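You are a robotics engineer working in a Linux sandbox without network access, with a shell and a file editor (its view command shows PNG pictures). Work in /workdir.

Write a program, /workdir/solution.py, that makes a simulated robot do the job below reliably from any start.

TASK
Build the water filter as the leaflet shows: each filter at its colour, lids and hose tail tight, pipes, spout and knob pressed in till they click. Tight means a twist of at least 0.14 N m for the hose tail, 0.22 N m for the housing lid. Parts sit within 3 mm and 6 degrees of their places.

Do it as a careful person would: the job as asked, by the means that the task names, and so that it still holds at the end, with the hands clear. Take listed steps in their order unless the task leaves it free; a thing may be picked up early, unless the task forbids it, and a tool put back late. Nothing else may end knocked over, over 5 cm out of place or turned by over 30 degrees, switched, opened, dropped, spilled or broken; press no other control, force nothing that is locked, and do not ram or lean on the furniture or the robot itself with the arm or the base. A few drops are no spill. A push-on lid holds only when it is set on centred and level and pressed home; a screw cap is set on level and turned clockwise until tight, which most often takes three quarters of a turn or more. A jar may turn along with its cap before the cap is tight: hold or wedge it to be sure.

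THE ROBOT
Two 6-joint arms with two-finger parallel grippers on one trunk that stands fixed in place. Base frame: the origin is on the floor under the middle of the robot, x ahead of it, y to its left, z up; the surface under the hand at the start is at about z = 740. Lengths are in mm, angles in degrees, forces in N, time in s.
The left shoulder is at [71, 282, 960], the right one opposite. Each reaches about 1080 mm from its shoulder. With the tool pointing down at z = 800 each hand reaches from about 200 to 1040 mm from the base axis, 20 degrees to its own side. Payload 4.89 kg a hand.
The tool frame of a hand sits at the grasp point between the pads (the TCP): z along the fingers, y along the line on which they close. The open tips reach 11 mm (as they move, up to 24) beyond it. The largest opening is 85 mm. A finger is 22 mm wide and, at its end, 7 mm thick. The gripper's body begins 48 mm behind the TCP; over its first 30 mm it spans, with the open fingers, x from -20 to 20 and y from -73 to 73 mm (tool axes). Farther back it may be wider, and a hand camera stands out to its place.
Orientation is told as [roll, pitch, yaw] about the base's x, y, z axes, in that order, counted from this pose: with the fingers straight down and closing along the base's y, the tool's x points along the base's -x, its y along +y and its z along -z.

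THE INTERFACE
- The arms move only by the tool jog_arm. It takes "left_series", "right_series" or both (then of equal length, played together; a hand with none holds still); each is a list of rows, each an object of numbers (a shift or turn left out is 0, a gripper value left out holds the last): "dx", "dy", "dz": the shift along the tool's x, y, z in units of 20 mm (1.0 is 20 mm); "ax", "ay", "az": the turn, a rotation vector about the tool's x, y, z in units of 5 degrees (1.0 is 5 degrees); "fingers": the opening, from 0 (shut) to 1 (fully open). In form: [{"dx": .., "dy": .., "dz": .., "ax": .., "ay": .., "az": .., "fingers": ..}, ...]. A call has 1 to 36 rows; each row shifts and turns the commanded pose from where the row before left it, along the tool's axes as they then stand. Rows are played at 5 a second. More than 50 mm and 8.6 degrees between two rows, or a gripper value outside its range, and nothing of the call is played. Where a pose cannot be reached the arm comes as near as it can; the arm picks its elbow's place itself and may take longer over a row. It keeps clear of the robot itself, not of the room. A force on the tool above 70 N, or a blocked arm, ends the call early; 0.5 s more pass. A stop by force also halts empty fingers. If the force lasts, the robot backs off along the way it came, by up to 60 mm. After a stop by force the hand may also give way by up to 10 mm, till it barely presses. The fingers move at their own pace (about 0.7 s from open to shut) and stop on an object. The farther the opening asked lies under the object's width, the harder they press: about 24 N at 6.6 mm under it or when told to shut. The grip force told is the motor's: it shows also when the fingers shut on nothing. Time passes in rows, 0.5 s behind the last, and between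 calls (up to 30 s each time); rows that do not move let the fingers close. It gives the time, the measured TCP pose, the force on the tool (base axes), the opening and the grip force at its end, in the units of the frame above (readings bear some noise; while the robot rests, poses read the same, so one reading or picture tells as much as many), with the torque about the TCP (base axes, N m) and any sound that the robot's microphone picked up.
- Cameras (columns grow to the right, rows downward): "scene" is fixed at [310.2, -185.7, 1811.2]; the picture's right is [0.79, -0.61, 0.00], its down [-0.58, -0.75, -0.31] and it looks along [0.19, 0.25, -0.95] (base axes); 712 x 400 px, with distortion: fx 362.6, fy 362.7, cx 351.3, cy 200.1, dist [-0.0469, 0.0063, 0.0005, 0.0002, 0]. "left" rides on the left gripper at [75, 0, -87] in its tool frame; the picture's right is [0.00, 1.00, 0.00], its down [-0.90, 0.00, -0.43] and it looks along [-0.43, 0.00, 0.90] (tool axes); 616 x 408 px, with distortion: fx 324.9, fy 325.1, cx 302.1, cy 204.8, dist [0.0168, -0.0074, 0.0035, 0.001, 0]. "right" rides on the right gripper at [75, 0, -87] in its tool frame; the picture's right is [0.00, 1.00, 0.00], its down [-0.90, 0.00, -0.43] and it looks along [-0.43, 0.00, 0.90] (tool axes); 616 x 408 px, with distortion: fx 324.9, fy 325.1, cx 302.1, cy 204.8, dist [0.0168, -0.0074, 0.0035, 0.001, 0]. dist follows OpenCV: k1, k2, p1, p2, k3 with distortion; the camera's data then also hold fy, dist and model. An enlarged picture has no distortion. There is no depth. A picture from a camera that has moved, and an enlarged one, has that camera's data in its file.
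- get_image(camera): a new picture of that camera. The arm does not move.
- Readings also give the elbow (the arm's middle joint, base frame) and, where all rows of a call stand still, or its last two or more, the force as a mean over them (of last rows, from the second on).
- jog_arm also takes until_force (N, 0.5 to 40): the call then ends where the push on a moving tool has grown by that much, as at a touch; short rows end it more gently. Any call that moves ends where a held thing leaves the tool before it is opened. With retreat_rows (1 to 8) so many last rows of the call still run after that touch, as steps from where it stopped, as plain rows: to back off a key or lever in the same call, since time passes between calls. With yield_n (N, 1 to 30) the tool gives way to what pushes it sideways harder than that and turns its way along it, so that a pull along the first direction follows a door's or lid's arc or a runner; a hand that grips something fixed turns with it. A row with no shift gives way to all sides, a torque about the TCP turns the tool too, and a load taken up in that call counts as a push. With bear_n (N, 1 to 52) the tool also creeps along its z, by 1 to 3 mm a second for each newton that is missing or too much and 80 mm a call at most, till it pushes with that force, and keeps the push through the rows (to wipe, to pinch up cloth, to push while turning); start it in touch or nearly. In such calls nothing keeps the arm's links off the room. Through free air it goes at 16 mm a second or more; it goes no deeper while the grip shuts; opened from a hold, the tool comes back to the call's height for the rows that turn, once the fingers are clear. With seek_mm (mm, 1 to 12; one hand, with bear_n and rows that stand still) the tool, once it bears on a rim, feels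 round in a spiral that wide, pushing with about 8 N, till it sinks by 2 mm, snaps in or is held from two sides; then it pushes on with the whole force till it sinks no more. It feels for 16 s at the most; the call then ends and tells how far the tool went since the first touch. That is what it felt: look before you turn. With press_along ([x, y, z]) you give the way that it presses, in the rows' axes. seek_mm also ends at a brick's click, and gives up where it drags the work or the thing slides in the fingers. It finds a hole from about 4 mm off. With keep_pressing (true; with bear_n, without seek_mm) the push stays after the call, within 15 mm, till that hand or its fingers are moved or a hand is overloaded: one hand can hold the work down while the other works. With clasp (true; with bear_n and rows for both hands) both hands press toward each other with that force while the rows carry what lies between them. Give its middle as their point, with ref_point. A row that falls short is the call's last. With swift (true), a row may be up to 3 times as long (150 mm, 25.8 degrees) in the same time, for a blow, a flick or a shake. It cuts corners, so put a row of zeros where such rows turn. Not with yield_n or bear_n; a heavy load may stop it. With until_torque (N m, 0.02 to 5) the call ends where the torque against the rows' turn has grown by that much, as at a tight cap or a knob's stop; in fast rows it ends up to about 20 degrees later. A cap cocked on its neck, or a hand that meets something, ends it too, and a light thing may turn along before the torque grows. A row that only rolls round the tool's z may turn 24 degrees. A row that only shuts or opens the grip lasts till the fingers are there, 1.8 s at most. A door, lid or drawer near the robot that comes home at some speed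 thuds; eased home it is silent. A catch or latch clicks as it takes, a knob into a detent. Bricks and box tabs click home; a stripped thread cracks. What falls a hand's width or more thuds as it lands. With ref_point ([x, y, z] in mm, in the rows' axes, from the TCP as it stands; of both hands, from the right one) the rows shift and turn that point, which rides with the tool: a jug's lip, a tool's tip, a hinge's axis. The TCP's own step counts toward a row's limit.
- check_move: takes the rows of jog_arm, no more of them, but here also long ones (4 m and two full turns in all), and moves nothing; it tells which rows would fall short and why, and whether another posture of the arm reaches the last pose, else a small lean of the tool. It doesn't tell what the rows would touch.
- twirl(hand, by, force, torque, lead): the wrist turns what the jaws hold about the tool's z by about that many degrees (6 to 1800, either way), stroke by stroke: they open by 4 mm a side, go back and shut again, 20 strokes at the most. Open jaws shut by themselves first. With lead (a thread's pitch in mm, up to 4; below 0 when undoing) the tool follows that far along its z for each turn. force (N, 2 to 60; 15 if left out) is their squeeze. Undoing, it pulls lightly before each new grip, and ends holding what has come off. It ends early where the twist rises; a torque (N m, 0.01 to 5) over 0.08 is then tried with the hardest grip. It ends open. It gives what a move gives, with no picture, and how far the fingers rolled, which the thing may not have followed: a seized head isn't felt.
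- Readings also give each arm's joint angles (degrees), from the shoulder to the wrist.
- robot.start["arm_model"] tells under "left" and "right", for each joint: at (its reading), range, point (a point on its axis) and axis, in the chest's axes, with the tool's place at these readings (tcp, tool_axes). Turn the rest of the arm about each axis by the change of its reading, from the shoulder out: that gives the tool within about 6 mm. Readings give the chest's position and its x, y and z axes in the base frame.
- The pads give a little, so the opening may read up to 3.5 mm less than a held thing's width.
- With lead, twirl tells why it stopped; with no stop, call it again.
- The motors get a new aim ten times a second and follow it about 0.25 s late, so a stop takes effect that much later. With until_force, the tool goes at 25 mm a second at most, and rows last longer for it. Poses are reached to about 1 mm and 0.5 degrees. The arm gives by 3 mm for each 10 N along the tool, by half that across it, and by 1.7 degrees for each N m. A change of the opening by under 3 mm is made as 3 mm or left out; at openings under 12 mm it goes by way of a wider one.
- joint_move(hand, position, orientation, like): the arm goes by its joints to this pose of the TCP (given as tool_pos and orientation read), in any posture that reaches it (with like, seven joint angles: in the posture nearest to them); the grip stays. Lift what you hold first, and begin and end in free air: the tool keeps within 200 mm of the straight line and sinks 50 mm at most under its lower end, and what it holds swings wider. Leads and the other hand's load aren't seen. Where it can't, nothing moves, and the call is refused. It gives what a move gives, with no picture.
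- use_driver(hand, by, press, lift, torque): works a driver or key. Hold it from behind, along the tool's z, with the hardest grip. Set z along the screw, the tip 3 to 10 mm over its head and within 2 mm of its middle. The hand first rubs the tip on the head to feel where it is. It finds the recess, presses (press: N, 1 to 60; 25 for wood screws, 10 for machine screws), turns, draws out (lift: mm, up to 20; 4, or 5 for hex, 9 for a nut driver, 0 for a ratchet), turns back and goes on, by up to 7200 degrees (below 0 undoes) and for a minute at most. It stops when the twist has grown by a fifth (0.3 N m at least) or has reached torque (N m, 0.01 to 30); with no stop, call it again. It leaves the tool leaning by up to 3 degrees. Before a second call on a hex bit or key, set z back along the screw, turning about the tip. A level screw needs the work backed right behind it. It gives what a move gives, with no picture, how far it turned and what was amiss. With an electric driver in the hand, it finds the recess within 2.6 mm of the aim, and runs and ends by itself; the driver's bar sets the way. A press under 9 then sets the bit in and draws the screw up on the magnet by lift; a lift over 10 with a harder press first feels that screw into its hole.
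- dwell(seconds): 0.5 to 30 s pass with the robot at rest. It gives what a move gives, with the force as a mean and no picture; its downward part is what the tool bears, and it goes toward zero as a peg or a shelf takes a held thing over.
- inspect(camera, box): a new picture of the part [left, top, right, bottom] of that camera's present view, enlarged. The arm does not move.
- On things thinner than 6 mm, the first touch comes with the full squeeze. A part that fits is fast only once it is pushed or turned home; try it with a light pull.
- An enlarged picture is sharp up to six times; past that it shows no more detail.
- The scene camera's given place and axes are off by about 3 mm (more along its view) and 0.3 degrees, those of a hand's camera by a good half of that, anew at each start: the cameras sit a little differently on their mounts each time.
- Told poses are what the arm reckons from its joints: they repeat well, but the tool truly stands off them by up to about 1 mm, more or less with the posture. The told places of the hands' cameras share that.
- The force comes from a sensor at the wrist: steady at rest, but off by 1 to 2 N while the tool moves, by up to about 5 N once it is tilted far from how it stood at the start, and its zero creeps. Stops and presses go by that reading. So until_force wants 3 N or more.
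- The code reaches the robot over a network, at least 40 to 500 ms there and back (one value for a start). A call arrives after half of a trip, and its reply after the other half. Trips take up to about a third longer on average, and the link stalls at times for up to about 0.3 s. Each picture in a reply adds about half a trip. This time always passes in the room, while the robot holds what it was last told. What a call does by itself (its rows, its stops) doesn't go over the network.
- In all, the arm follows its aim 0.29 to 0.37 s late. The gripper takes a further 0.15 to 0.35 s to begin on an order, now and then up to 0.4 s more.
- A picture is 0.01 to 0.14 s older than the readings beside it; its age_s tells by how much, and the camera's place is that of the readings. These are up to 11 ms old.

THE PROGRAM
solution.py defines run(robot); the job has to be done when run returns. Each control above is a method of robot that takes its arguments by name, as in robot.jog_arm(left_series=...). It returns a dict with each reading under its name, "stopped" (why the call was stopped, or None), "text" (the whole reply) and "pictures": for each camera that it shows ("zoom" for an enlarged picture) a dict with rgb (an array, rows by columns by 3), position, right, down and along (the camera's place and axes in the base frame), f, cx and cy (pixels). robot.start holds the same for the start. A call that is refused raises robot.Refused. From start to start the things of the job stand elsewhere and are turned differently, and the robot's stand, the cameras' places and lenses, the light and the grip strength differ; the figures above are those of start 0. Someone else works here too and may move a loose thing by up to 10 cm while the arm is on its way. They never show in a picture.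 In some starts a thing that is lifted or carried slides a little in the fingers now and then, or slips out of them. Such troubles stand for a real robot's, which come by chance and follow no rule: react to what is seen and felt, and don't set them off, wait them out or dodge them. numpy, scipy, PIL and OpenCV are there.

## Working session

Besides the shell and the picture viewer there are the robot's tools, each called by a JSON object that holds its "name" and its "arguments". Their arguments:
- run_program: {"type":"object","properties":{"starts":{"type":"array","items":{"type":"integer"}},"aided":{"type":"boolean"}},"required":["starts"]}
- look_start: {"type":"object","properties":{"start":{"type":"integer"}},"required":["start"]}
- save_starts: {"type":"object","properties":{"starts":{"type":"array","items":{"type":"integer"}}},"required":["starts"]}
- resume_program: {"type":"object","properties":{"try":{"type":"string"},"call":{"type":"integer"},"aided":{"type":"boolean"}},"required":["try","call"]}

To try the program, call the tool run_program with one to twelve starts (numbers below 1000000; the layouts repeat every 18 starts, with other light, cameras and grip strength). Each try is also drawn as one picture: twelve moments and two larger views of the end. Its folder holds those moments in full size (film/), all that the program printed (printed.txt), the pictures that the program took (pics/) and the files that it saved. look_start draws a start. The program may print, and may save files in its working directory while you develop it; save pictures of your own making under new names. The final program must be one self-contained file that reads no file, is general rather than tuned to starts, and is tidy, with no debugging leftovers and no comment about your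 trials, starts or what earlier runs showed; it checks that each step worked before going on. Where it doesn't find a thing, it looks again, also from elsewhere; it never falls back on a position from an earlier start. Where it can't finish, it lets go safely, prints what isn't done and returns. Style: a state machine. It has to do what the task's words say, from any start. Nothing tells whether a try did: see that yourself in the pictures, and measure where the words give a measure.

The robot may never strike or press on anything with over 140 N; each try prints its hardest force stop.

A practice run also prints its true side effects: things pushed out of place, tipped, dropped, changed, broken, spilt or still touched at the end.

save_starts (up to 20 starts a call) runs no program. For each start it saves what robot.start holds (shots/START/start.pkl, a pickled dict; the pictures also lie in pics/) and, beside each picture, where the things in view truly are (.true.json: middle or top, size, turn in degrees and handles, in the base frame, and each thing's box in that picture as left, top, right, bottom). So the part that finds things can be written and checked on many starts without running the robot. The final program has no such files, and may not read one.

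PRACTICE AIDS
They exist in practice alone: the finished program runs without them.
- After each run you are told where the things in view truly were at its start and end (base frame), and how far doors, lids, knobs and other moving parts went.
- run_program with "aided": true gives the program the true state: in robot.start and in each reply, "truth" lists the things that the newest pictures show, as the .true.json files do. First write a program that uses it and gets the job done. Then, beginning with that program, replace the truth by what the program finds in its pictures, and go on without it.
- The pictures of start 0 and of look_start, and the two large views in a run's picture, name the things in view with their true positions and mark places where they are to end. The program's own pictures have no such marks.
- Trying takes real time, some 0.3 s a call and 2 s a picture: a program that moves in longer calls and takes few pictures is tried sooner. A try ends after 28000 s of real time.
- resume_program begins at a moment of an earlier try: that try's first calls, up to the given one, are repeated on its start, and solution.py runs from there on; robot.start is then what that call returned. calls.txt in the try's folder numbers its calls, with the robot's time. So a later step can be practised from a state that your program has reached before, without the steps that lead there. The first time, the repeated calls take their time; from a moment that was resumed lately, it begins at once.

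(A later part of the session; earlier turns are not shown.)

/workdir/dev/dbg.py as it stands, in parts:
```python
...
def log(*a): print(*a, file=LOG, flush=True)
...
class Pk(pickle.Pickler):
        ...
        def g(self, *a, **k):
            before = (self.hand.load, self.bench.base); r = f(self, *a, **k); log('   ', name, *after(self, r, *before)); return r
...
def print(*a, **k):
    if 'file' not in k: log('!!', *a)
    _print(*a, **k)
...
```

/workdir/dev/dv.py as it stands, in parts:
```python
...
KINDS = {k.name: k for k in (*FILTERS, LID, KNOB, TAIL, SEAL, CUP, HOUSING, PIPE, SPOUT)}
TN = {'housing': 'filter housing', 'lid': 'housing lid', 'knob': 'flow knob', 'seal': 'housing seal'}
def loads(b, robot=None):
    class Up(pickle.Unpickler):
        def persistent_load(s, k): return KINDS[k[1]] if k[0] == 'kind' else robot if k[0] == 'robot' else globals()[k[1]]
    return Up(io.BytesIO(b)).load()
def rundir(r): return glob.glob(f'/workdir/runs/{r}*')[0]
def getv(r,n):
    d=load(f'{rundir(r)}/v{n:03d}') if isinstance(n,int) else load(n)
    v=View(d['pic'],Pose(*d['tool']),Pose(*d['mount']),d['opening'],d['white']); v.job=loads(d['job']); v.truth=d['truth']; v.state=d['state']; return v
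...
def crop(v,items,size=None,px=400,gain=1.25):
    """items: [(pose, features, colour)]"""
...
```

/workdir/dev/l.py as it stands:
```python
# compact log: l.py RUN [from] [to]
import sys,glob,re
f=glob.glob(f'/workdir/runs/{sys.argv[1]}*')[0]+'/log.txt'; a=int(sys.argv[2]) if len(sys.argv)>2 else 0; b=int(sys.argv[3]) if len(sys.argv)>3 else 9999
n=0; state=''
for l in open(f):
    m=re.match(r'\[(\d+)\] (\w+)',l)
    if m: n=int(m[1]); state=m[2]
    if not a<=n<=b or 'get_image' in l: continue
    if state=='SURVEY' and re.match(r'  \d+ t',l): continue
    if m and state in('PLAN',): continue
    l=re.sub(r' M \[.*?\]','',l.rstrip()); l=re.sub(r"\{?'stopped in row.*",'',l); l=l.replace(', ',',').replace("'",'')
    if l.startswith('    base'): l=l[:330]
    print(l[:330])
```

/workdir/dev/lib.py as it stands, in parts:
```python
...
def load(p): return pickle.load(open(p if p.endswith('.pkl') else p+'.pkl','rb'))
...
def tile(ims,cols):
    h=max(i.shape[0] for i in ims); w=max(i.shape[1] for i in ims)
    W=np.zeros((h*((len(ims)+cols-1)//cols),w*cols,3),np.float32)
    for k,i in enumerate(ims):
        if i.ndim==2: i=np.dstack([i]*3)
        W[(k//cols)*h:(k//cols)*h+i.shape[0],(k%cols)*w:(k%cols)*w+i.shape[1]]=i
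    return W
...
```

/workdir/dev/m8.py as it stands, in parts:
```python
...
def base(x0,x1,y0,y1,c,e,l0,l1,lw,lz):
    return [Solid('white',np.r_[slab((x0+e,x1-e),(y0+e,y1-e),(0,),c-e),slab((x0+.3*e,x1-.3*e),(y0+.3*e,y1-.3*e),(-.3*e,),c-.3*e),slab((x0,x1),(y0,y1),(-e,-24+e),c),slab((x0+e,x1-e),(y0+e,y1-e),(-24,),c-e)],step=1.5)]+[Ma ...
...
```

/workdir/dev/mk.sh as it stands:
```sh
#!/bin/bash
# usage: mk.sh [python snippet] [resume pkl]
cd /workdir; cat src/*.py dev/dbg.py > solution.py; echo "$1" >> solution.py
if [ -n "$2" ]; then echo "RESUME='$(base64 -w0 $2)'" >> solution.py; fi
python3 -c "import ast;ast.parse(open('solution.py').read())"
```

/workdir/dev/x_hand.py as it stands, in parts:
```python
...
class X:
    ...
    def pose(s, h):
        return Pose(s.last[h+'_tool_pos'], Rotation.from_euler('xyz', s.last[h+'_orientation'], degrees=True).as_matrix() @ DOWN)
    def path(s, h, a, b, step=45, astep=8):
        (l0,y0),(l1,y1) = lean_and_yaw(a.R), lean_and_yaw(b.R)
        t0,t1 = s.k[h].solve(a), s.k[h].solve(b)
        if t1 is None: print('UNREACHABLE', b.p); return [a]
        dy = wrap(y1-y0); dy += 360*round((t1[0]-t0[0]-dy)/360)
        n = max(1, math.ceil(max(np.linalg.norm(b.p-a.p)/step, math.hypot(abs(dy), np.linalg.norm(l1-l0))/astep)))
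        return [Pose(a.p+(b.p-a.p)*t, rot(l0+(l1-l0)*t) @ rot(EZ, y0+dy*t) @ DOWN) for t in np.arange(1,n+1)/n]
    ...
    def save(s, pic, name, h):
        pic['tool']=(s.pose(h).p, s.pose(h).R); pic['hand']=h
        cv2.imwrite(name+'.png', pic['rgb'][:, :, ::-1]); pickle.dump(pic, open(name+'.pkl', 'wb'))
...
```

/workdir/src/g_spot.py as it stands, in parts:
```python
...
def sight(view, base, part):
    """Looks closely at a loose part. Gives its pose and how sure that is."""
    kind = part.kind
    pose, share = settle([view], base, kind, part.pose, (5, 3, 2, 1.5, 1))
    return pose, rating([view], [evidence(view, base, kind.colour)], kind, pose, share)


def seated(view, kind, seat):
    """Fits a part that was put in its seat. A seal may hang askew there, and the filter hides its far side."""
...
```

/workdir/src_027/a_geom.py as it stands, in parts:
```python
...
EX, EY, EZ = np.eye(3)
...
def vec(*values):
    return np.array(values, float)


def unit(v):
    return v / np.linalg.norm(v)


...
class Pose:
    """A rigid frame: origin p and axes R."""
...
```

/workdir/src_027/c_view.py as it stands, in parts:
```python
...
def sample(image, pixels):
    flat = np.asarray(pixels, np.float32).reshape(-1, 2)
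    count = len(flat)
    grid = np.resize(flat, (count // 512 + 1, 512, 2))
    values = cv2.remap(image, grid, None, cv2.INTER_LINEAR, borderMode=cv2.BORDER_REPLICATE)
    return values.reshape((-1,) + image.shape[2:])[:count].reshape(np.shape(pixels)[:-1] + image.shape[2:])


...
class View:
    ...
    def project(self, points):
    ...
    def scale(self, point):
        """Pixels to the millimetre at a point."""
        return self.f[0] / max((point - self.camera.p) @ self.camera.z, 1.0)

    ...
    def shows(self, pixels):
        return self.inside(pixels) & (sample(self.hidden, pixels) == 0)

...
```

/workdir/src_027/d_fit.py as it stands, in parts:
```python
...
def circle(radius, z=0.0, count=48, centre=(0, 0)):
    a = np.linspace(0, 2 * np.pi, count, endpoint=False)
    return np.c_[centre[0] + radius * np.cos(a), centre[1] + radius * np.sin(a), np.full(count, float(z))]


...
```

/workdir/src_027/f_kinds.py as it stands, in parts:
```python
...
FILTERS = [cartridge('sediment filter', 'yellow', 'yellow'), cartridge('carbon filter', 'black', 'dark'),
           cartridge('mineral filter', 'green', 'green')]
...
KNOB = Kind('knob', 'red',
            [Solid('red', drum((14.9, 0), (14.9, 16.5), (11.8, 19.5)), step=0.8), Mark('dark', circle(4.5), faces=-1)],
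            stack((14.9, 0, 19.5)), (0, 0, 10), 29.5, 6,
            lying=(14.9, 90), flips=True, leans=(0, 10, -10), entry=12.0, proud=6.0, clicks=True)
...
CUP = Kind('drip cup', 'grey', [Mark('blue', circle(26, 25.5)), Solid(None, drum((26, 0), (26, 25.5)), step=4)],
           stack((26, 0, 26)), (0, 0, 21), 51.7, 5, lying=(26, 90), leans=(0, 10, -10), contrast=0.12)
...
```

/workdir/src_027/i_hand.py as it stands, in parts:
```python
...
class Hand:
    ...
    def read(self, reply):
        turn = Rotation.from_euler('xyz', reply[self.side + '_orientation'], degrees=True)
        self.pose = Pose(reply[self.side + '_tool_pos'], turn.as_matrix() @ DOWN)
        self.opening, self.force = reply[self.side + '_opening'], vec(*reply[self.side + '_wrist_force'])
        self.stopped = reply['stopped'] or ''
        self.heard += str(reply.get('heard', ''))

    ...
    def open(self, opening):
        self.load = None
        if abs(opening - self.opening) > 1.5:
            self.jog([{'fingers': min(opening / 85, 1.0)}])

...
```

```bash
cd /workdir; python dev/l.py 027_start357 183 480 | cut -c1-200 | head -60; python dev/l.py 027_start358 249 340 | cut -c1-200 | head -50; dev/mk.sh "STOP=lambda j,n: j.bench.steps[5].done" runs/027_start353/s165_survey.pkl
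```

```text
[183] CHECK
    check 0.36 [-0.0,-0.1,2.3] 0.4 err [-0.0,0.5,2.7] tilt 0.4/0 | goal err [-0.3,0.5,0.5] tilt 0.0/0
[184] DISLODGE
  185 t436.6 l 1  [730.2,-79.2,920.9] [-0.3,-0.8,-60.2] F [-0.4,0.3,-0.4] op 0.0 16.9
  186 t439.4 l 10  [835.3,19.5,849.6] [0.0,0.2,-30.0] F [-0.5,0.7,-0.3] op 0.0 17.0
  187 t442.8 l 17 {until_force: 3} [837.1,19.1,822.1] [0.1,0.1,-30.0] F [-0.4,-0.1,0.5] op 0.0 17.3 row 14: TOUCH 
  188 t446.8 l 16 {bear_n: 3} [798.2,-2.9,803.6] [0.1,0.2,-30.0] F [-0.1,0.1,-0.7] op 0.0 17.0
  189 t448.6 l 5  [796.7,-4.0,890.1] [0.1,0.0,-29.5] F [-0.4,0.3,-0.9] op 0.0 16.6
[189] SURVEY
    fallen housing 0.92 [146.8,99.5,4.8] tilt 80 err [-1.7,-0.7,-0.2] tilt 79.7/78
    find_parts 19.8s
    base [729.4,-80.1,774.9] -0.03 [(sedi,-71,234,0),(carb,-134,251,0),(mine,-107,-149,0),(lid,-221,-381,7),(lid,-68,-260,0),(lid,-69,-350,0),(seal,-164,-272,0),(seal,-165,-188,0),(seal,-150,165,0),(h
[212] DISLODGE
  213 t506.4 r 1  [582.6,-418.4,1090.7] [-0.4,-0.1,-0.3] F [-0.2,-0.4,-0.2] op 0.0 17.6
  214 t510.6 r 17  [834.4,19.3,853.6] [0.0,0.1,-0.2] F [-0.1,-0.5,0.1] op 0.0 17.7
  215 t514.2 r 17 {until_force: 3} [834.2,18.2,821.9] [0.0,0.1,0.3] F [-0.3,-0.4,0.5] op 0.0 18.0 row 15: TOUCH 
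  216 t518.0 r 15 {bear_n: 3} [795.8,-4.8,810.5] [0.0,0.0,0.3] F [0.0,-0.8,0.1] op 0.0 17.5
  217 t519.8 r 5  [796.2,-4.5,892.3] [0.1,-0.1,-0.2] F [-0.1,-0.7,-0.2] op 0.0 17.4
[217] SURVEY
    fallen housing 0.89 [146.8,93.4,5.2] tilt 80 err [-1.5,-1.0,-0.3] tilt 79.7/78
    find_parts 17.4s
    base [729.6,-80.3,774.5] -0.03 [(sedi,-71,234,0),(carb,-134,252,0),(mine,-107,-149,0),(lid,-222,-380,7),(lid,-68,-259,0),(lid,-69,-349,0),(seal,-165,-188,0),(seal,-165,-272,0),(seal,-150,165,0),(h
[239] DISLODGE
  240 t573.6 l 1  [531.7,337.3,1090.3] [0.0,-0.1,-0.1] F [-0.2,-0.1,-0.3] op 0.0 19.4
  241 t577.7 l 16  [835.3,13.4,853.7] [-0.4,-0.1,-29.8] F [-0.2,-0.2,-0.9] op 0.0 19.5
  242 t581.6 l 17 {until_force: 3} [835.3,13.2,821.8] [-0.1,0.3,-29.8] F [-0.1,-0.2,0.0] op 0.0 19.5 row 16: TOUCH 
  243 t585.4 l 15 {bear_n: 3} [796.8,-9.4,804.0] [-0.1,0.3,-29.8] F [-0.6,-0.1,-0.6] op 0.0 19.5
  244 t587.1 l 5  [794.9,-9.2,891.5] [0.3,-0.1,-30.3] F [0.0,0.0,-0.6] op 0.0 19.4
[244] SURVEY
    fallen housing 0.91 [147.1,92.4,4.4] tilt 80 err [-1.4,-1.7,-0.5] tilt 79.6/78
    find_parts 16.0s
    base [729.5,-80.1,775.1] -0.02 [(sedi,-71,233,0),(carb,-133,251,0),(mine,-107,-149,0),(lid,-221,-381,0),(lid,-68,-259,0),(lid,-69,-349,0),(seal,-165,-188,0),(seal,-165,-271,0),(seal,-150,166,0),(h
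[264] DISLODGE
  265 t617.3 r 1  [597.0,-461.3,1091.1] [-0.2,0.0,-0.1] F [0.1,0.0,0.2] op 0.0 17.6
  266 t621.7 r 17  [836.2,13.1,855.0] [0.3,0.0,-0.1] F [-0.1,-0.6,0.6] op 0.0 17.3
  267 t625.6 r 18 {until_force: 3} [835.7,12.0,822.4] [-0.2,-0.3,-0.1] F [-0.3,-0.6,1.4] op 0.0 18.5 row 15: TOUCH 
  268 t629.5 r 15 {bear_n: 3} [796.5,-10.1,808.3] [-0.2,-0.3,-0.1] F [0.7,-0.3,-0.3] op 0.0 17.7
  269 t631.5 r 5  [796.5,-11.1,892.0] [0.1,0.3,-0.1] F [0.0,-0.6,0.1] op 0.0 17.1
[269] SURVEY
    fallen housing 0.87 [146.8,93.4,4.7] tilt 80 err [-1.5,-1.0,-0.5] tilt 79.9/78
    find_parts 24.6s
    base [729.5,-80.0,774.7] -0.13 [(sedi,-71,233,0),(carb,-134,251,0),(mine,-107,-149,0),(lid,-221,-382,8),(lid,-68,-260,0),(lid,-69,-350,0),(seal,-164,-188,0),(seal,-164,-272,0),(seal,-150,164,0),(h
[291] DISLODGE
  292 t698.4 l 1  [547.1,379.7,1091.2] [0.2,-0.1,0.0] F [-0.4,-0.1,-0.4] op 0.0 17.4
  293 t704.1 l 16  [835.1,13.4,852.0] [-0.1,0.1,-29.5] F [-1.0,0.0,-0.6] op 0.0 17.4
  294 t707.8 l 16 {until_force: 3} [835.4,13.4,821.8] [-0.1,0.0,-30.0] F [-0.4,0.1,0.3] op 0.0 17.7 row 14: TOUCH 
  295 t712.0 l 16 {bear_n: 3} [796.4,-8.3,803.0] [-0.1,0.0,-30.0] F [-0.5,0.6,-1.1] op 0.0 18.0
  296 t714.0 l 5  [795.4,-10.1,891.9] [-0.1,0.1,-30.0] F [-0.6,0.3,-0.9] op 0.0 17.3
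[296] SURVEY
    fallen housing 0.88 [147.2,93.0,5.6] tilt 80 err [-1.4,-1.3,0.4] tilt 79.6/78
    find_parts 21.2s
    base [729.4,-80.2,774.8] -0.01 [(sedi,-71,233,0),(carb,-133,251,0),(mine,-107,-149,0),(lid,-222,-380,4),(lid,-68,-259,0),(lid,-70,-349,0),(seal,-165,-272,0),(seal,-165,-188,0),(seal,-150,164,0),(h
[318] DISLODGE
  319 t782.4 r 1  [557.8,-484.1,1090.8] [0.0,0.1,0.0] F [0.1,-0.2,0.3] op 0.0 14.8
  320 t787.6 r 18  [834.9,13.0,855.3] [0.1,-0.2,-0.1] F [-0.1,0.0,0.2] op 0.0 15.1
  321 t791.5 r 17 {until_force: 3} [835.4,13.6,822.5] [0.1,-0.2,-0.1] F [-0.1,-0.1,1.1] op 0.0 15.5 row 15: TOUCH 
  322 t795.6 r 16 {bear_n: 3} [797.3,-9.6,808.6] [0.1,-0.2,-0.1] F [0.5,0.5,0.3] op 0.0 15.1
  323 t797.5 r 5  [795.9,-7.5,893.0] [-0.1,0.2,0.4] F [0.1,0.0,0.0] op 0.0 15.1
[323] SURVEY
    fallen housing 0.89 [147.1,91.0,4.6] tilt 79 err [-1.5,-2.3,-0.1] tilt 79.3/78
[249] APPROACH mineral filter left spin 0 lean 0 cost 5.1 drop 7.5 seat from [680.2,219.8,798.2] to [629.6,-115.5,779.6]
  250 t542.5 l 8  [680.0,219.5,922.2] [0.1,0.1,0.0] F [0.5,-0.4,0.1] op 54.8
    sight 1.41 [-0.3,1.4,-0.1] [-0.0,-0.0,0.0] err [-1.1,-0.8,0.1] tilt 0.1/0
[251] GRASP
  252 t543.5 l 1  [679.4,221.7,907.3] [0.1,0.1,-0.1] F [0.6,0.2,0.7] op 54.8
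  253 t546.4 l 11 {until_force: 6} [680.3,221.0,852.4] [-0.3,-0.4,-0.1] F [0.4,-0.5,0.6] op 54.8
  254 t548.4 l 1  [680.3,221.1,852.5] [-0.3,-0.4,-0.1] F [0.2,0.0,1.0] op 40.5 33.2
  255 t549.7 l 3  [680.2,221.3,882.0] [-0.3,-0.4,-0.1] F [0.3,-0.1,-1.1] op 40.5 33.0
    gauge 0.97 vs nominal [-0.3,0.3,-0.2] [0.2,-0.1,0.0] err [-0.8,-0.9,-0.6] tilt 0.5/0
[256] CARRY gap -0.1 off [51.0,336.5]
  257 t552.8 l 11  [655.7,51.9,998.5] [0.1,0.1,-15.1] F [0.4,0.5,-0.4] op 40.5 33.6
    DROP mineral filter at [25.8,82.4,222.9]
  258 t554.1 l 1  [655.7,52.1,998.6] [0.1,0.0,-15.1] F [0.4,0.5,1.0] op 48.3 0.1
!! Trouble: (injected) the mineral filter slipped out of the fingers.
[258] RECOVER
  259 t555.4 l 1  [655.7,52.1,998.6] [0.1,0.0,-15.1] F [0.3,0.4,0.8] op 62.4
[259] SURVEY
    fallen mineral filter 1.33 [183.6,91.6,13.3] tilt 179 err [-1.3,-2.1,0.6] tilt 178.7/180
    find_parts 10.7s
    base [630.0,-31.5,775.3] -0.07 [(mine,183,92,0),(lid,-211,-402,12),(lid,-100,-415,18),(lid,-53,-273,0),(seal,-166,-187,0),(seal,-150,165,0),(seal,-166,-270,0),(link,28,-331,1),(link,29,-285,1),(li
[283] DISLODGE
!! Trouble: no mineral filter is in sight and in reach.
[283] RECOVER
[283] SURVEY
    fallen mineral filter 1.34 [183.5,92.0,13.9] tilt 179 err [-1.3,-1.5,0.7] tilt 179.0/180
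    find_parts 8.5s
    base [630.0,-31.2,774.8] -0.12 [(mine,183,92,0),(lid,-211,-403,14),(lid,-100,-416,17),(lid,-53,-274,0),(seal,-166,-188,0),(seal,-150,164,0),(seal,-166,-271,0),(link,29,-286,1),(link,29,-240,1),(li
[306] DISLODGE
!! Trouble: no mineral filter is in sight and in reach.
[306] RECOVER
[306] SURVEY
    fallen mineral filter 1.35 [183.1,92.0,13.9] tilt 179 err [-1.7,-1.9,0.2] tilt 178.9/180
    find_parts 9.4s
    base [630.0,-31.4,774.3] -0.15 [(mine,183,92,0),(lid,-211,-403,15),(lid,-100,-416,18),(lid,-53,-274,0),(seal,-150,165,0),(seal,-166,-271,0),(seal,-166,-187,0),(link,29,-331,1),(link,29,-240,1),(li
[329] DISLODGE
!! Trouble: no mineral filter is in sight and in reach.
[329] RECOVER
[329] SURVEY
    fallen mineral filter 1.35 [183.6,92.0,13.4] tilt 179 err [-1.4,-1.7,1.0] tilt 178.9/180
    find_parts 11.2s
    base [629.7,-31.2,775.6] -0.18 [(mine,183,92,0),(lid,-210,-403,14),(lid,-99,-416,18),(lid,-53,-273,0),(seal,-165,-187,0),(seal,-165,-271,0),(seal,-150,164,0),(link,29,-285,1),(link,29,-240,1),(lin
```

{"name": "resume_program", "arguments": {"try": "027_start353", "call": 165, "aided": true}}

```text
start 353: the program ran to its end; ended at 500 s after 41 calls; force stops 0; side effects: none; picture: runs/028_start353/film.png
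truly, at the start (base frame, mm): drip cup middle [659.0, -63.0, 763.0], turned 101.0 degrees; filter housing middle [1034.0, 393.0, 766.0], turned 114.0 degrees; sediment filter middle [759.0, 247.0, 798.0], turned 19.0 degrees; housing seal middle [681.0, 185.0, 761.0], turned -90.0 degrees; filter housing middle [706.0, 488.0, 766.0], turned -34.0 degrees; carbon filter middle [697.0, 272.0, 798.0], turned -90.0 degrees; housing seal middle [666.0, -168.0, 761.0], turned -90.0 degrees; filter housing middle [618.0, 108.0, 802.0], turned 165.0 degrees; mineral filter middle [851.0, 272.0, 798.0], turned -120.0 degrees; housing seal middle [666.0, -252.0, 761.0], turned -90.0 degrees; hose tail middle [706.0, 83.0, 763.0], turned 97.0 degrees; flow knob middle [730.0, -21.0, 760.0], turned 139.0 degrees; housing lid middle [761.0, -230.0, 768.0], turned -90.0 degrees; link pipe middle [861.0, -221.0, 835.0], turned -90.0 degrees; housing lid middle [761.0, -330.0, 768.0], turned -90.0 degrees; link pipe middle [861.0, -267.0, 835.0], turned -90.0 degrees
truly, at the end (base frame, mm): drip cup middle [808.0, -130.0, 773.0], turned 101.0 degrees; filter housing middle [831.0, -65.0, 812.0], turned 179.0 degrees; sediment filter middle [759.0, 247.0, 798.0], turned 19.0 degrees; housing seal middle [681.0, 185.0, 761.0], turned -90.0 degrees; filter housing middle [831.0, 20.0, 812.0], turned -179.0 degrees; carbon filter middle [697.0, 272.0, 798.0], turned -90.0 degrees; housing seal middle [666.0, -168.0, 761.0], turned -90.0 degrees; filter housing middle [831.0, 105.0, 812.0], turned -180.0 degrees; mineral filter middle [851.0, 272.0, 798.0], turned -120.0 degrees; hose tail middle [872.0, 162.0, 792.0], turned -159.0 degrees; flow knob middle [798.0, 162.0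, 785.0], turned 151.0 degrees; link pipe middle [861.0, -221.0, 835.0], turned -90.0 degrees; housing lid middle [761.0, -330.0, 768.0], turned -90.0 degrees; link pipe middle [861.0, -267.0, 835.0], turned -90.0 degrees; housing lid middle [656.0, -388.0, 768.0], turned 84.0 degrees; link pipe middle [861.0, -313.0, 835.0], turned -90.0 degrees
undone [6, 7, 8, 9, 10, 11, 12, 13, 14, 15, 16, 17, 18]
```

```bash
cd /workdir; cat > /tmp/v.py <<'E'
exec(open('/workdir/dev/dv.py').read())
ims=[]
for r,a,b in (('027_start357',217,239),('027_start358',259,283)):
    d=rundir(r)
    vs=[getv(None,f) for f in sorted(glob.glob(d+'/v*.pkl')) if a<int(f[-7:-4])<=b]
    m=vs[0].job.bench.base(vec(160,92,0))
    vs=[v for v in vs if v.shows(v.project(m))]
    vs.sort(key=lambda v:np.linalg.norm(v.project(m)-v.c))
    ims+=[v.rgb[::-1,::-1]*1.2 for v in vs[:2]]
save(tile(ims,2))
E
python /tmp/v.py
```

```text
(no output)
```

View /workdir/dev/v.png

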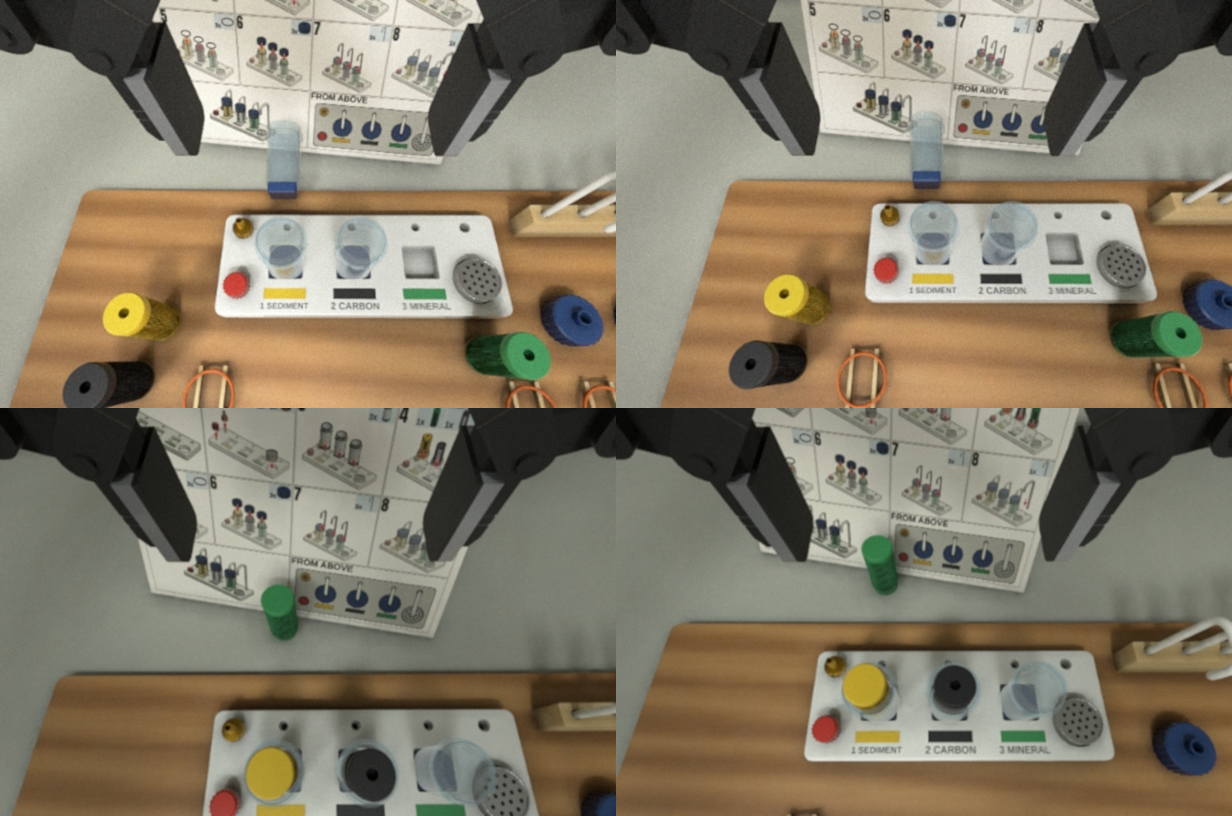

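```bash
cd /workdir; python dev/l.py 027_start358 156 235 | grep -vE "^  [0-9]+ t" | cut -c1-220; grep -h "check.*/1[0-9][0-9]" runs/02[4-7]*/log.txt | head; grep -c "" /dev/null; grep -l "check.*/1[0-9][0-9]" runs/02[4-7]*/log.txt
```

```text
[156] APPROACH sediment filter left spin 0 lean 0 cost 5.1 drop 7.5 seat from [588.2,220.3,798.2] to [630.1,54.4,778.4]
    sight 1.32 [-0.3,1.1,0.0] [-0.0,0.0,-0.0] err [-1.1,-0.6,0.2] tilt 0.0/0
[159] GRASP
    gauge 0.88 vs nominal [-0.0,-0.2,0.4] [-0.1,-0.6,0.0] err [-0.8,-0.7,-0.3] tilt 0.6/0
[164] CARRY gap 2.4 off [-41.4,166.9]
    DROP sediment filter at [-41.9,252.2,222.1]
!! Trouble: (injected) the sediment filter slipped out of the fingers.
[166] RECOVER
[167] SURVEY
    fallen sediment filter 1.30 [-41.4,250.9,19.2] tilt 180 err [-0.7,-2.5,-3.0] tilt 179.7/0
    find_parts 10.4s
    base [629.2,-31.6,775.8] -0.11 [(carb,-100,243,0),(mine,51,251,0),(lid,-99,-415,17),(lid,-210,-402,15),(lid,-53,-273,0),(seal,-165,-187,0),(seal,-149,165,0),(seal,-165,-270,0),(link,29,-239,1),(link,30,-331,1),(link,
[192] APPROACH sediment filter left spin 135 lean -135 cost 20.1 drop 0.0 aside from [588.3,219.5,795.0] to [450.7,-7.2,772.1]
    sight 1.40 [0.3,-0.6,-0.1] [0.0,-0.0,0.3] err [-0.9,-1.9,-2.9] tilt 179.7/0
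[196] GRASP
    gauge 0.92 vs nominal [0.3,-0.9,-0.9] [-0.1,0.3,-0.0] err [-0.7,-0.1,-1.7] tilt 179.9/0
[201] CARRY gap 101.2 off [138.6,228.2]
[202] AIM gap 29.9 off [-0.3,-0.5]
    gauge 1.0 vs nominal [0.2,-0.7,-0.9] [0.0,0.4,-0.0] err [0.9,-0.7,-0.9] tilt 89.6/90
[204] LOWER gap 30.3 off [-0.1,-0.0]
[205] RELEASE gap -2.7 off [0.1,0.0]
[208] APPROACH sediment filter left spin 135 lean -55 cost 17.6 drop 0.0 aside from [492.2,-31.3,772.1] to [492.2,-31.3,751.8]
    sight 1.36 [-0.3,0.2,-0.9] [0.3,-0.3,-0.0] err [0.6,-0.5,1.7] tilt 90.0/90
[210] GRASP
    gauge 0.95 vs nominal [-1.0,0.9,-0.3] [1.0,1.0,-0.0] err [0.4,-0.4,0.9] tilt 88.5/90
[215] CARRY gap 47.9 off [-42.4,24.8]
[216] AIM gap 30.3 off [-0.0,-0.0]
    gauge 0.99 vs nominal [-2.5,2.7,-1.5] [1.1,1.1,0.0] err [0.0,-0.7,-0.1] tilt 0.1/178
[218] LOWER gap 29.9 off [-0.2,0.0]
[219] RELEASE gap -1.7 off [0.7,-0.2]
[221] APPROACH sediment filter left spin 135 lean 0 cost 5.1 drop 7.5 seat from [492.2,-31.3,799.8] to [629.3,53.4,779.8]
    sight 1.29 [1.7,-1.1,-0.3] [0.0,0.0,-0.0] err [-1.8,-0.6,1.5] tilt 0.0/180
[223] GRASP
    gauge 0.82 vs nominal [-0.9,0.8,-1.1] [0.7,0.7,0.0] err [-0.4,0.4,-0.2] tilt 1.0/180
[228] CARRY gap 0.1 off [-138.0,-84.5]
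[229] AIM gap 95.0 off [-0.1,-0.3]
    gauge 0.77 vs nominal [-0.7,0.6,-1.3] [0.6,0.6,0.0] err [-0.9,-0.8,-0.4] tilt 0.1/179
    find_seat 0.95 [0.7,0.5,-0.1] [0.0,0.0,-0.0] [629.9,-31.0,775.7] -0.16
[231] LOWER gap 95.3 off [-0.2,-0.6]
[232] RELEASE gap 9.2 off [-0.7,0.3]
[234] CHECK
    check 0.66 [0.1,0.3,-3.6] 1.1 err [-1.1,-0.8,-2.0] tilt 1.1/180 | goal err [-0.9,-2.0,1.7] tilt 0.0/180
[235] APPROACH carbon filter left spin 345 lean 0 cost 5.1 drop 7.5 seat from [529.2,211.3,798.2] to [629.9,-31.0,779.7]
    sight 1.41 [-0.2,1.1,-0.2] [-0.0,0.0,0.0] err [-1.0,-0.5,0.0] tilt 0.1/0
    check 0.66 [0.1, 0.3, -3.6] 1.1 err [-1.1, -0.8, -2.0] tilt 1.1/180 | goal err [-0.9, -2.0, 1.7] tilt 0.0/180
0
runs/027_start358/log.txt
```

```bash
cd /workdir; cat > dev/w1.py <<'E'
exec(open('/workdir/dev/dv.py').read())
# collect surveys with filters / cups / knobs and the poses that were found
out=[]
for d in sorted(glob.glob('/workdir/runs/0[12]*')):
    ns=sorted({int(os.path.basename(f)[1:4]) for f in glob.glob(d+'/s*.pkl')})
    for k,f in enumerate(sorted(glob.glob(d+'/s*_survey.pkl'))):
        n=int(os.path.basename(f)[1:4]); later=[m for m in ns if m>n]
        if not later: continue
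        end=later[0]; files=[g for g in sorted(glob.glob(d+'/v*.pkl')) if n<int(g[-7:-4])<=end]
        if len(files)<4: continue
        try: j=loads(pickle.load(open(glob.glob(f'{d}/s{end:03d}_*.pkl')[0],'rb'))[2])
        except Exception as e: continue
        truth=[t for g in files for t in load(g)['truth'] or []]
        for p in j.bench.loose:
            if p.kind in (*FILTERS,CUP,KNOB):
                tt=[t for t in truth if t['name']==TN.get(p.kind.name,p.kind.name)]
                if not tt: continue
                t=tt[0]
                if np.linalg.norm(p.middle-t['centre'])>8: continue
                out.append(dict(run=d[-12:],n=n,files=files,kind=p.kind.name,p=p.pose.p,R=p.pose.R,t=t,first=k==0))
pickle.dump(out,open('/workdir/dev/ends.pkl','wb')); print(len(out))
import collections
print(collections.Counter((o['kind'],round(Pose(o['p'],o['R']).tilt/45)*45,round((o['t'].get('tilt') or 0)/45)*45) for o in out))
print(out[-1]['t'])
E
timeout 550 python dev/w1.py
```

```text
Traceback (most recent call last):
  File "/workdir/dev/w1.py", line 5, in <module>
    ns=sorted({int(os.path.basename(f)[1:4]) for f in glob.glob(d+'/s*.pkl')})
               ~~~^^^^^^^^^^^^^^^^^^^^^^^^^^
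ValueError: invalid literal for int() with base 10: '5.p'
```

```bash
cd /workdir; sed -i "s#runs/0\[12\]\*#runs/0[12]*#; s#d+'/s\*.pkl'#d+'/s[0-9][0-9][0-9]_*.pkl'#" dev/w1.py; timeout 570 python dev/w1.py
```

```text
587
Counter({('mineral filter', 0, 0): 169, ('carbon filter', 0, 0): 166, ('sediment filter', 0, 0): 125, ('knob', 0, 0): 58, ('drip cup', 0, 0): 52, ('mineral filter', 0, 180): 12, ('sediment filter', 90, 90): 1, ('drip cup', 45, 45): 1, ('knob', 90, 90): 1, ('carbon filter', 90, 90): 1, ('sediment filter', 180, 0): 1})
{'name': 'mineral filter', 'centre': [851.0, 272.0, 798.0], 'size': [41.0, 41.0, 96.0], 'yaw': -120.0, 'tilt': 0, 'foot_top_z': [750.0, 846.0]}
```

```bash
cd /workdir; cat > dev/w2.py <<'E'
exec(open('/workdir/dev/dv.py').read())
out=pickle.load(open('/workdir/dev/ends.pkl','rb'))
def ends(views,kind,pose):
    res=[]
    for z,s in ((kind.height,1),(0,-1)):
        face=np.vstack([circle(r*kind.radius,z,int(60*r)+1) for r in np.arange(0.05,0.62,0.08)]); r=[]
        for v in views:
            px=v.project(pose(face)); c=s*unit(v.camera.p-pose(EZ*z))@pose.z
            if c>0.2 and v.shows(px).all():
                b=sample(v.log.mean(2),px); r.append((round(c*v.scale(pose.p),2),round(float(np.median(b)-np.percentile(b,4)),2)))
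        res.append(sorted(r)[::-1])
    return res
import random; random.seed(1)
sel=[o for o in out if Pose(o['p'],o['R']).tilt>20 or o['t'].get('tilt',0)>20]
sel=[o for o in sel if not (o['kind']=='mineral filter' and o['n']>300)]
for k in ('mineral filter','carbon filter','sediment filter','knob','drip cup'): sel+=random.sample([o for o in out if o['kind']==k],6)
ims=[]
for o in sel:
    vs=[getv(None,f) for f in o['files']]; kind=KINDS[o['kind']]; pose=Pose(o['p'],o['R'])
    a,b=ends(vs,kind,pose)
    print(o['run'],o['n'],o['kind'][:4],round(pose.tilt),o['t'].get('tilt'),'top',' '.join(f'{w}:{c}' for w,c in a[:5]),'| bottom',' '.join(f'{w}:{c}' for w,c in b[:5]))
    if len(ims)<24:
      vv=sorted([v for v in vs if v.shows(v.project(pose(kind.middle)))],key=lambda v:-v.scale(pose.p))
      ims+=[crop(v,[(pose,kind.outline,None)],px=200,gain=1.5) for v in vv[:3]]
save(tile(ims[:24],6))
E
timeout 570 python dev/w2.py
```

```text
017_start248 144 sedi 90 90 top 0.19:0.24 | bottom 0.44:0.19 0.26:0.15 0.14:0.1
026_start325 32 drip 31 31 top 0.74:0.48 0.71:0.33 0.7:0.46 0.69:0.3 0.66:0.89 | bottom 
026_start329 79 knob 90 90 top 0.39:0.1 | bottom 0.38:0.24 0.33:0.38 0.17:0.34
027_start355 211 carb 90 90 top  | bottom 
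027_start358 167 sedi 180 0 top  | bottom 0.99:1.1 0.9:1.24 0.87:1.2 0.71:0.75 0.68:0.8
027_start358 259 mine 0 180 top 0.61:0.03 0.51:0.02 0.45:0.02 0.44:0.02 0.37:0.02 | bottom 
027_start358 283 mine 0 180 top 0.63:0.03 0.53:0.02 0.45:0.04 0.43:0.02 0.38:0.04 | bottom 
025_start319 5 mine 0 0 top 0.6:1.11 0.59:0.92 0.43:0.88 | bottom 
027_start357 269 mine 0 0 top 0.77:1.29 0.69:1.37 0.65:0.76 0.58:1.09 | bottom 
017_start250 86 mine 0 0 top 0.69:0.97 0.59:1.15 | bottom 
026_start334 75 mine 0 0 top 0.72:1.2 0.65:1.25 0.63:1.17 0.56:0.72 0.49:0.99 | bottom 
025_start313 5 mine 0 0 top 0.64:1.03 0.63:1.09 0.48:0.9 0.38:0.94 | bottom 
027_start350 139 mine 0 0 top 0.72:1.19 0.59:0.96 0.56:1.05 0.52:0.76 0.44:0.98 | bottom 
027_start348 283 carb 0 0 top 0.82:1.11 0.73:0.9 0.72:0.97 0.7:1.27 0.62:1.1 | bottom 
027_start348 398 carb 0 0 top 0.83:1.28 0.74:1.09 0.73:1.06 0.71:1.29 0.63:1.05 | bottom 
028_start353 165 carb 0 0 top 0.66:0.97 0.65:1.45 0.59:1.08 0.58:1.02 | bottom 
027_start343 122 carb 0 0 top 0.78:1.58 0.75:1.35 0.66:0.92 0.64:0.73 0.58:1.2 | bottom 
026_start331 5 carb 0 0 top 0.69:0.98 0.64:0.94 | bottom 
025_start307 5 carb 0 0 top 0.68:0.67 0.63:0.9 | bottom 
026_start334 5 sedi 0 0 top 0.77:1.51 0.75:1.49 0.62:0.87 0.57:1.03 | bottom 
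015_start218 53 sedi 0 0 top 0.71:1.26 0.68:1.0 0.54:0.81 0.5:0.9 0.41:1.07 | bottom 
027_start357 562 sedi 0 0 top 0.83:1.34 0.76:1.27 0.7:1.16 0.68:1.01 0.57:0.74 | bottom 
027_start357 350 sedi 0 0 top 0.85:1.25 0.73:1.34 0.71:1.11 0.71:0.94 0.57:0.71 | bottom 
026_start329 28 sedi 0 0 top 0.72:1.33 0.69:1.33 0.55:0.86 0.5:0.89 0.41:1.23 | bottom 
026_start331 205 sedi 0 0 top 0.76:1.33 0.73:1.36 0.72:1.34 0.69:0.99 0.6:0.91 | bottom 
026_start331 5 knob 0 0 top 0.84:0.04 0.69:0.04 0.67:0.04 0.64:0.05 0.54:0.04 | bottom 
027_start346 5 knob 0 0 top 0.74:0.03 0.71:0.03 0.58:0.03 | bottom 
027_start348 5 knob 0 0 top 0.7:0.04 0.7:0.03 0.68:0.05 0.55:0.03 | bottom 
014_start216 5 knob 0 0 top 0.68:0.06 0.68:0.04 0.66:0.03 0.54:0.05 | bottom 
026_start341 5 knob 0 0 top 0.86:0.05 0.66:0.02 0.62:0.02 0.52:0.04 | bottom 
026_start324 5 knob 0 0 top 0.69:0.11 0.68:0.03 0.66:0.03 0.54:0.03 | bottom 
025_start308 5 drip 0 0 top 0.75:0.55 0.68:0.78 | bottom 
027_start350 5 drip 0 0 top 0.73:0.67 0.65:0.67 0.6:0.57 | bottom 
021_start279 5 drip 0 0 top 0.77:0.58 0.65:0.81 0.65:0.62 | bottom 
026_start336 5 drip 0 0 top 0.71:0.82 0.7:0.68 0.64:0.66 0.57:0.66 | bottom 
017_start237 5 drip 0 0 top 0.75:0.77 0.72:0.54 0.62:0.54 0.6:0.57 | bottom 
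025_start312 5 drip 0 0 top 0.74:0.68 0.72:0.57 0.64:0.59 0.58:0.55 | bottom 
```

View /workdir/dev/v.png

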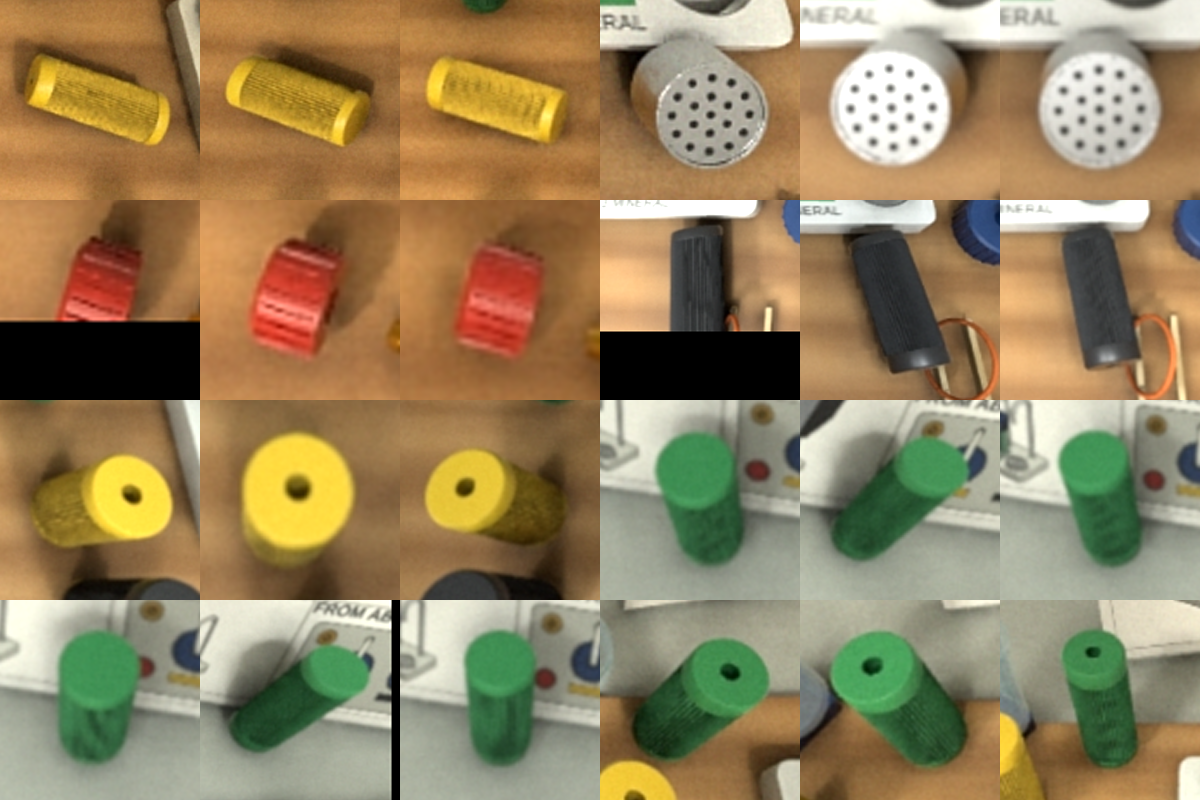

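```bash
cd /workdir; cat > dev/w3.py <<'E'
exec(open('/workdir/dev/dv.py').read())
import collections
res=collections.defaultdict(list)
for d in sorted(glob.glob('/workdir/runs/02[1-7]*')):
    for l in open(d+'/log.txt'):
        pass
    names={}; cur=None
    import re
    for l in open(d+'/log.txt'):
        m=re.match(r'\[\d+\] (\w+) (.*)',l)
        if m:
            st=m[1]
            if st=='APPROACH': cur=m[2]
        m=re.match(r'  (\d+) get_image',l)
        if m and st in('APPROACH','CHECK') and cur and re.match('sedi|carb|mine|drip|knob',cur):
            v=getv(d[14:],int(m[1])); mv=v.job.move; kind=mv.part.kind
            if st=='CHECK': pose,_=seated(v,kind,mv.goal)
            else:
                pose,sc=sight(v,v.job.bench.base,mv.part)
                if sc<0.7: continue
            up=np.sign(pose.z[2]); z=kind.height*(up>0)
            face=np.vstack([circle(r*kind.radius,z,int(60*r)+1) for r in np.arange(0.05,0.62,0.08)])
            px=v.project(pose(face)); c=up*unit(v.camera.p-pose(EZ*z))@pose.z
            b=sample(v.log.mean(2),px)
            res[kind.name,st].append((round(float(np.median(b)-np.percentile(b,4)),2),round(c,2),bool(v.shows(px).all()),round(pose.tilt),d[-12:],m[1]))
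for k,r in res.items():
    ok=sorted(x for x in r if x[1]>0.55 and x[2]); print(k,len(r),len(ok),'mincos',sorted(x[1] for x in r)[:5],'\n   ',ok[:3],'\n   ',ok[-2:])
E
timeout 570 python dev/w3.py
```

```text
('drip cup', 'APPROACH') 41 41 mincos [np.float64(0.91), np.float64(0.91), np.float64(0.91), np.float64(0.91), np.float64(0.91)] 
    [(0.52, np.float64(0.91), True, 0, '027_start346', '23'), (0.56, np.float64(0.91), True, 0, '025_start320', '23'), (0.57, np.float64(0.91), True, 0, '026_start333', '23')] 
    [(0.94, np.float64(0.91), True, 0, '027_start344', '21'), (1.42, np.float64(0.93), True, 31, '026_start325', '59')]
('drip cup', 'CHECK') 39 39 mincos [np.float64(0.91), np.float64(0.91), np.float64(0.91), np.float64(0.91), np.float64(0.91)] 
    [(0.53, np.float64(0.91), True, 0, '025_start322', '35'), (0.58, np.float64(0.91), True, 0, '026_start333', '35'), (0.61, np.float64(0.91), True, 0, '025_start320', '35')] 
    [(0.84, np.float64(0.92), True, 0, '026_start325', '71'), (0.95, np.float64(0.92), True, 0, '026_start329', '67')]
('knob', 'APPROACH') 45 44 mincos [np.float64(0.34), np.float64(0.9), np.float64(0.91), np.float64(0.91), np.float64(0.91)] 
    [(0.01, np.float64(0.91), True, 0, '026_start324', '38'), (0.02, np.float64(0.9), True, 0, '026_start341', '38'), (0.02, np.float64(0.91), True, 0, '025_start306', '38')] 
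    [(0.07, np.float64(0.91), True, 0, '021_start262', '70'), (0.07, np.float64(0.91), True, 0, '021_start279', '38')]
('knob', 'CHECK') 39 39 mincos [np.float64(0.9), np.float64(0.9), np.float64(0.9), np.float64(0.91), np.float64(0.91)] 
    [(0.02, np.float64(0.91), True, 0, '026_start324', '51'), (0.02, np.float64(0.91), True, 1, '025_start306', '51'), (0.02, np.float64(0.91), True, 1, '027_start348', '51')] 
    [(0.1, np.float64(0.91), True, 0, '025_start314', '51'), (0.16, np.float64(0.91), True, 0, '027_start350', '51')]
('sediment filter', 'APPROACH') 41 40 mincos [np.float64(-0.02), np.float64(0.86), np.float64(0.9), np.float64(0.9), np.float64(0.9)] 
    [(0.02, np.float64(0.91), True, 0, '027_start358', '223'), (0.68, np.float64(0.91), True, 0, '025_start307', '174'), (0.73, np.float64(0.91), True, 0, '026_start327', '167')] 
    [(1.15, np.float64(0.91), True, 0, '026_start324', '163'), (1.44, np.float64(0.86), True, 180, '027_start358', '196')]
('sediment filter', 'CHECK') 34 34 mincos [np.float64(0.91), np.float64(0.91), np.float64(0.91), np.float64(0.92), np.float64(0.92)] 
    [(0.02, np.float64(0.93), True, 1, '027_start358', '235'), (0.95, np.float64(0.92), True, 1, '027_start346', '215'), (0.99, np.float64(0.93), True, 1, '025_start309', '144')] 
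    [(1.25, np.float64(0.93), True, 1, '026_start327', '179'), (1.27, np.float64(0.91), True, 0, '027_start345', '200')]
('carbon filter', 'APPROACH') 49 47 mincos [np.float64(-0.97), np.float64(-0.61), np.float64(0.9), np.float64(0.9), np.float64(0.9)] 
    [(0.72, np.float64(0.91), True, 0, '026_start339', '222'), (0.73, np.float64(0.91), True, 0, '025_start307', '188'), (0.75, np.float64(0.91), True, 0, '026_start333', '234')] 
    [(1.54, np.float64(0.91), True, 1, '026_start339', '540'), (1.8, np.float64(0.91), True, 1, '026_start339', '437')]
('carbon filter', 'CHECK') 33 33 mincos [np.float64(0.91), np.float64(0.91), np.float64(0.91), np.float64(0.91), np.float64(0.91)] 
    [(0.79, np.float64(0.92), True, 1, '025_start307', '200'), (0.84, np.float64(0.93), True, 1, '027_start358', '249'), (0.85, np.float64(0.92), True, 0, '026_start333', '246')] 
    [(1.21, np.float64(0.91), True, 1, '026_start340', '224'), (1.21, np.float64(0.92), True, 1, '026_start334', '283')]
('mineral filter', 'APPROACH') 46 46 mincos [np.float64(0.81), np.float64(0.82), np.float64(0.82), np.float64(0.82), np.float64(0.82)] 
    [(0.72, np.float64(0.82), True, 0, '027_start356', '234'), (0.79, np.float64(0.91), True, 0, '025_start312', '173'), (0.84, np.float64(0.82), True, 0, '025_start308', '188')] 
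    [(1.43, np.float64(0.91), True, 0, '026_start324', '191'), (1.43, np.float64(0.91), True, 0, '026_start329', '185')]
('mineral filter', 'CHECK') 32 32 mincos [np.float64(0.83), np.float64(0.83), np.float64(0.83), np.float64(0.84), np.float64(0.85)] 
    [(0.81, np.float64(0.83), True, 0, '025_start320', '187'), (0.85, np.float64(0.85), True, 0, '025_start319', '174'), (0.88, np.float64(0.83), True, 0, '027_start355', '291')] 
    [(1.38, np.float64(0.92), True, 0, '021_start279', '187'), (1.41, np.float64(0.92), True, 1, '027_start343', '311')]
```

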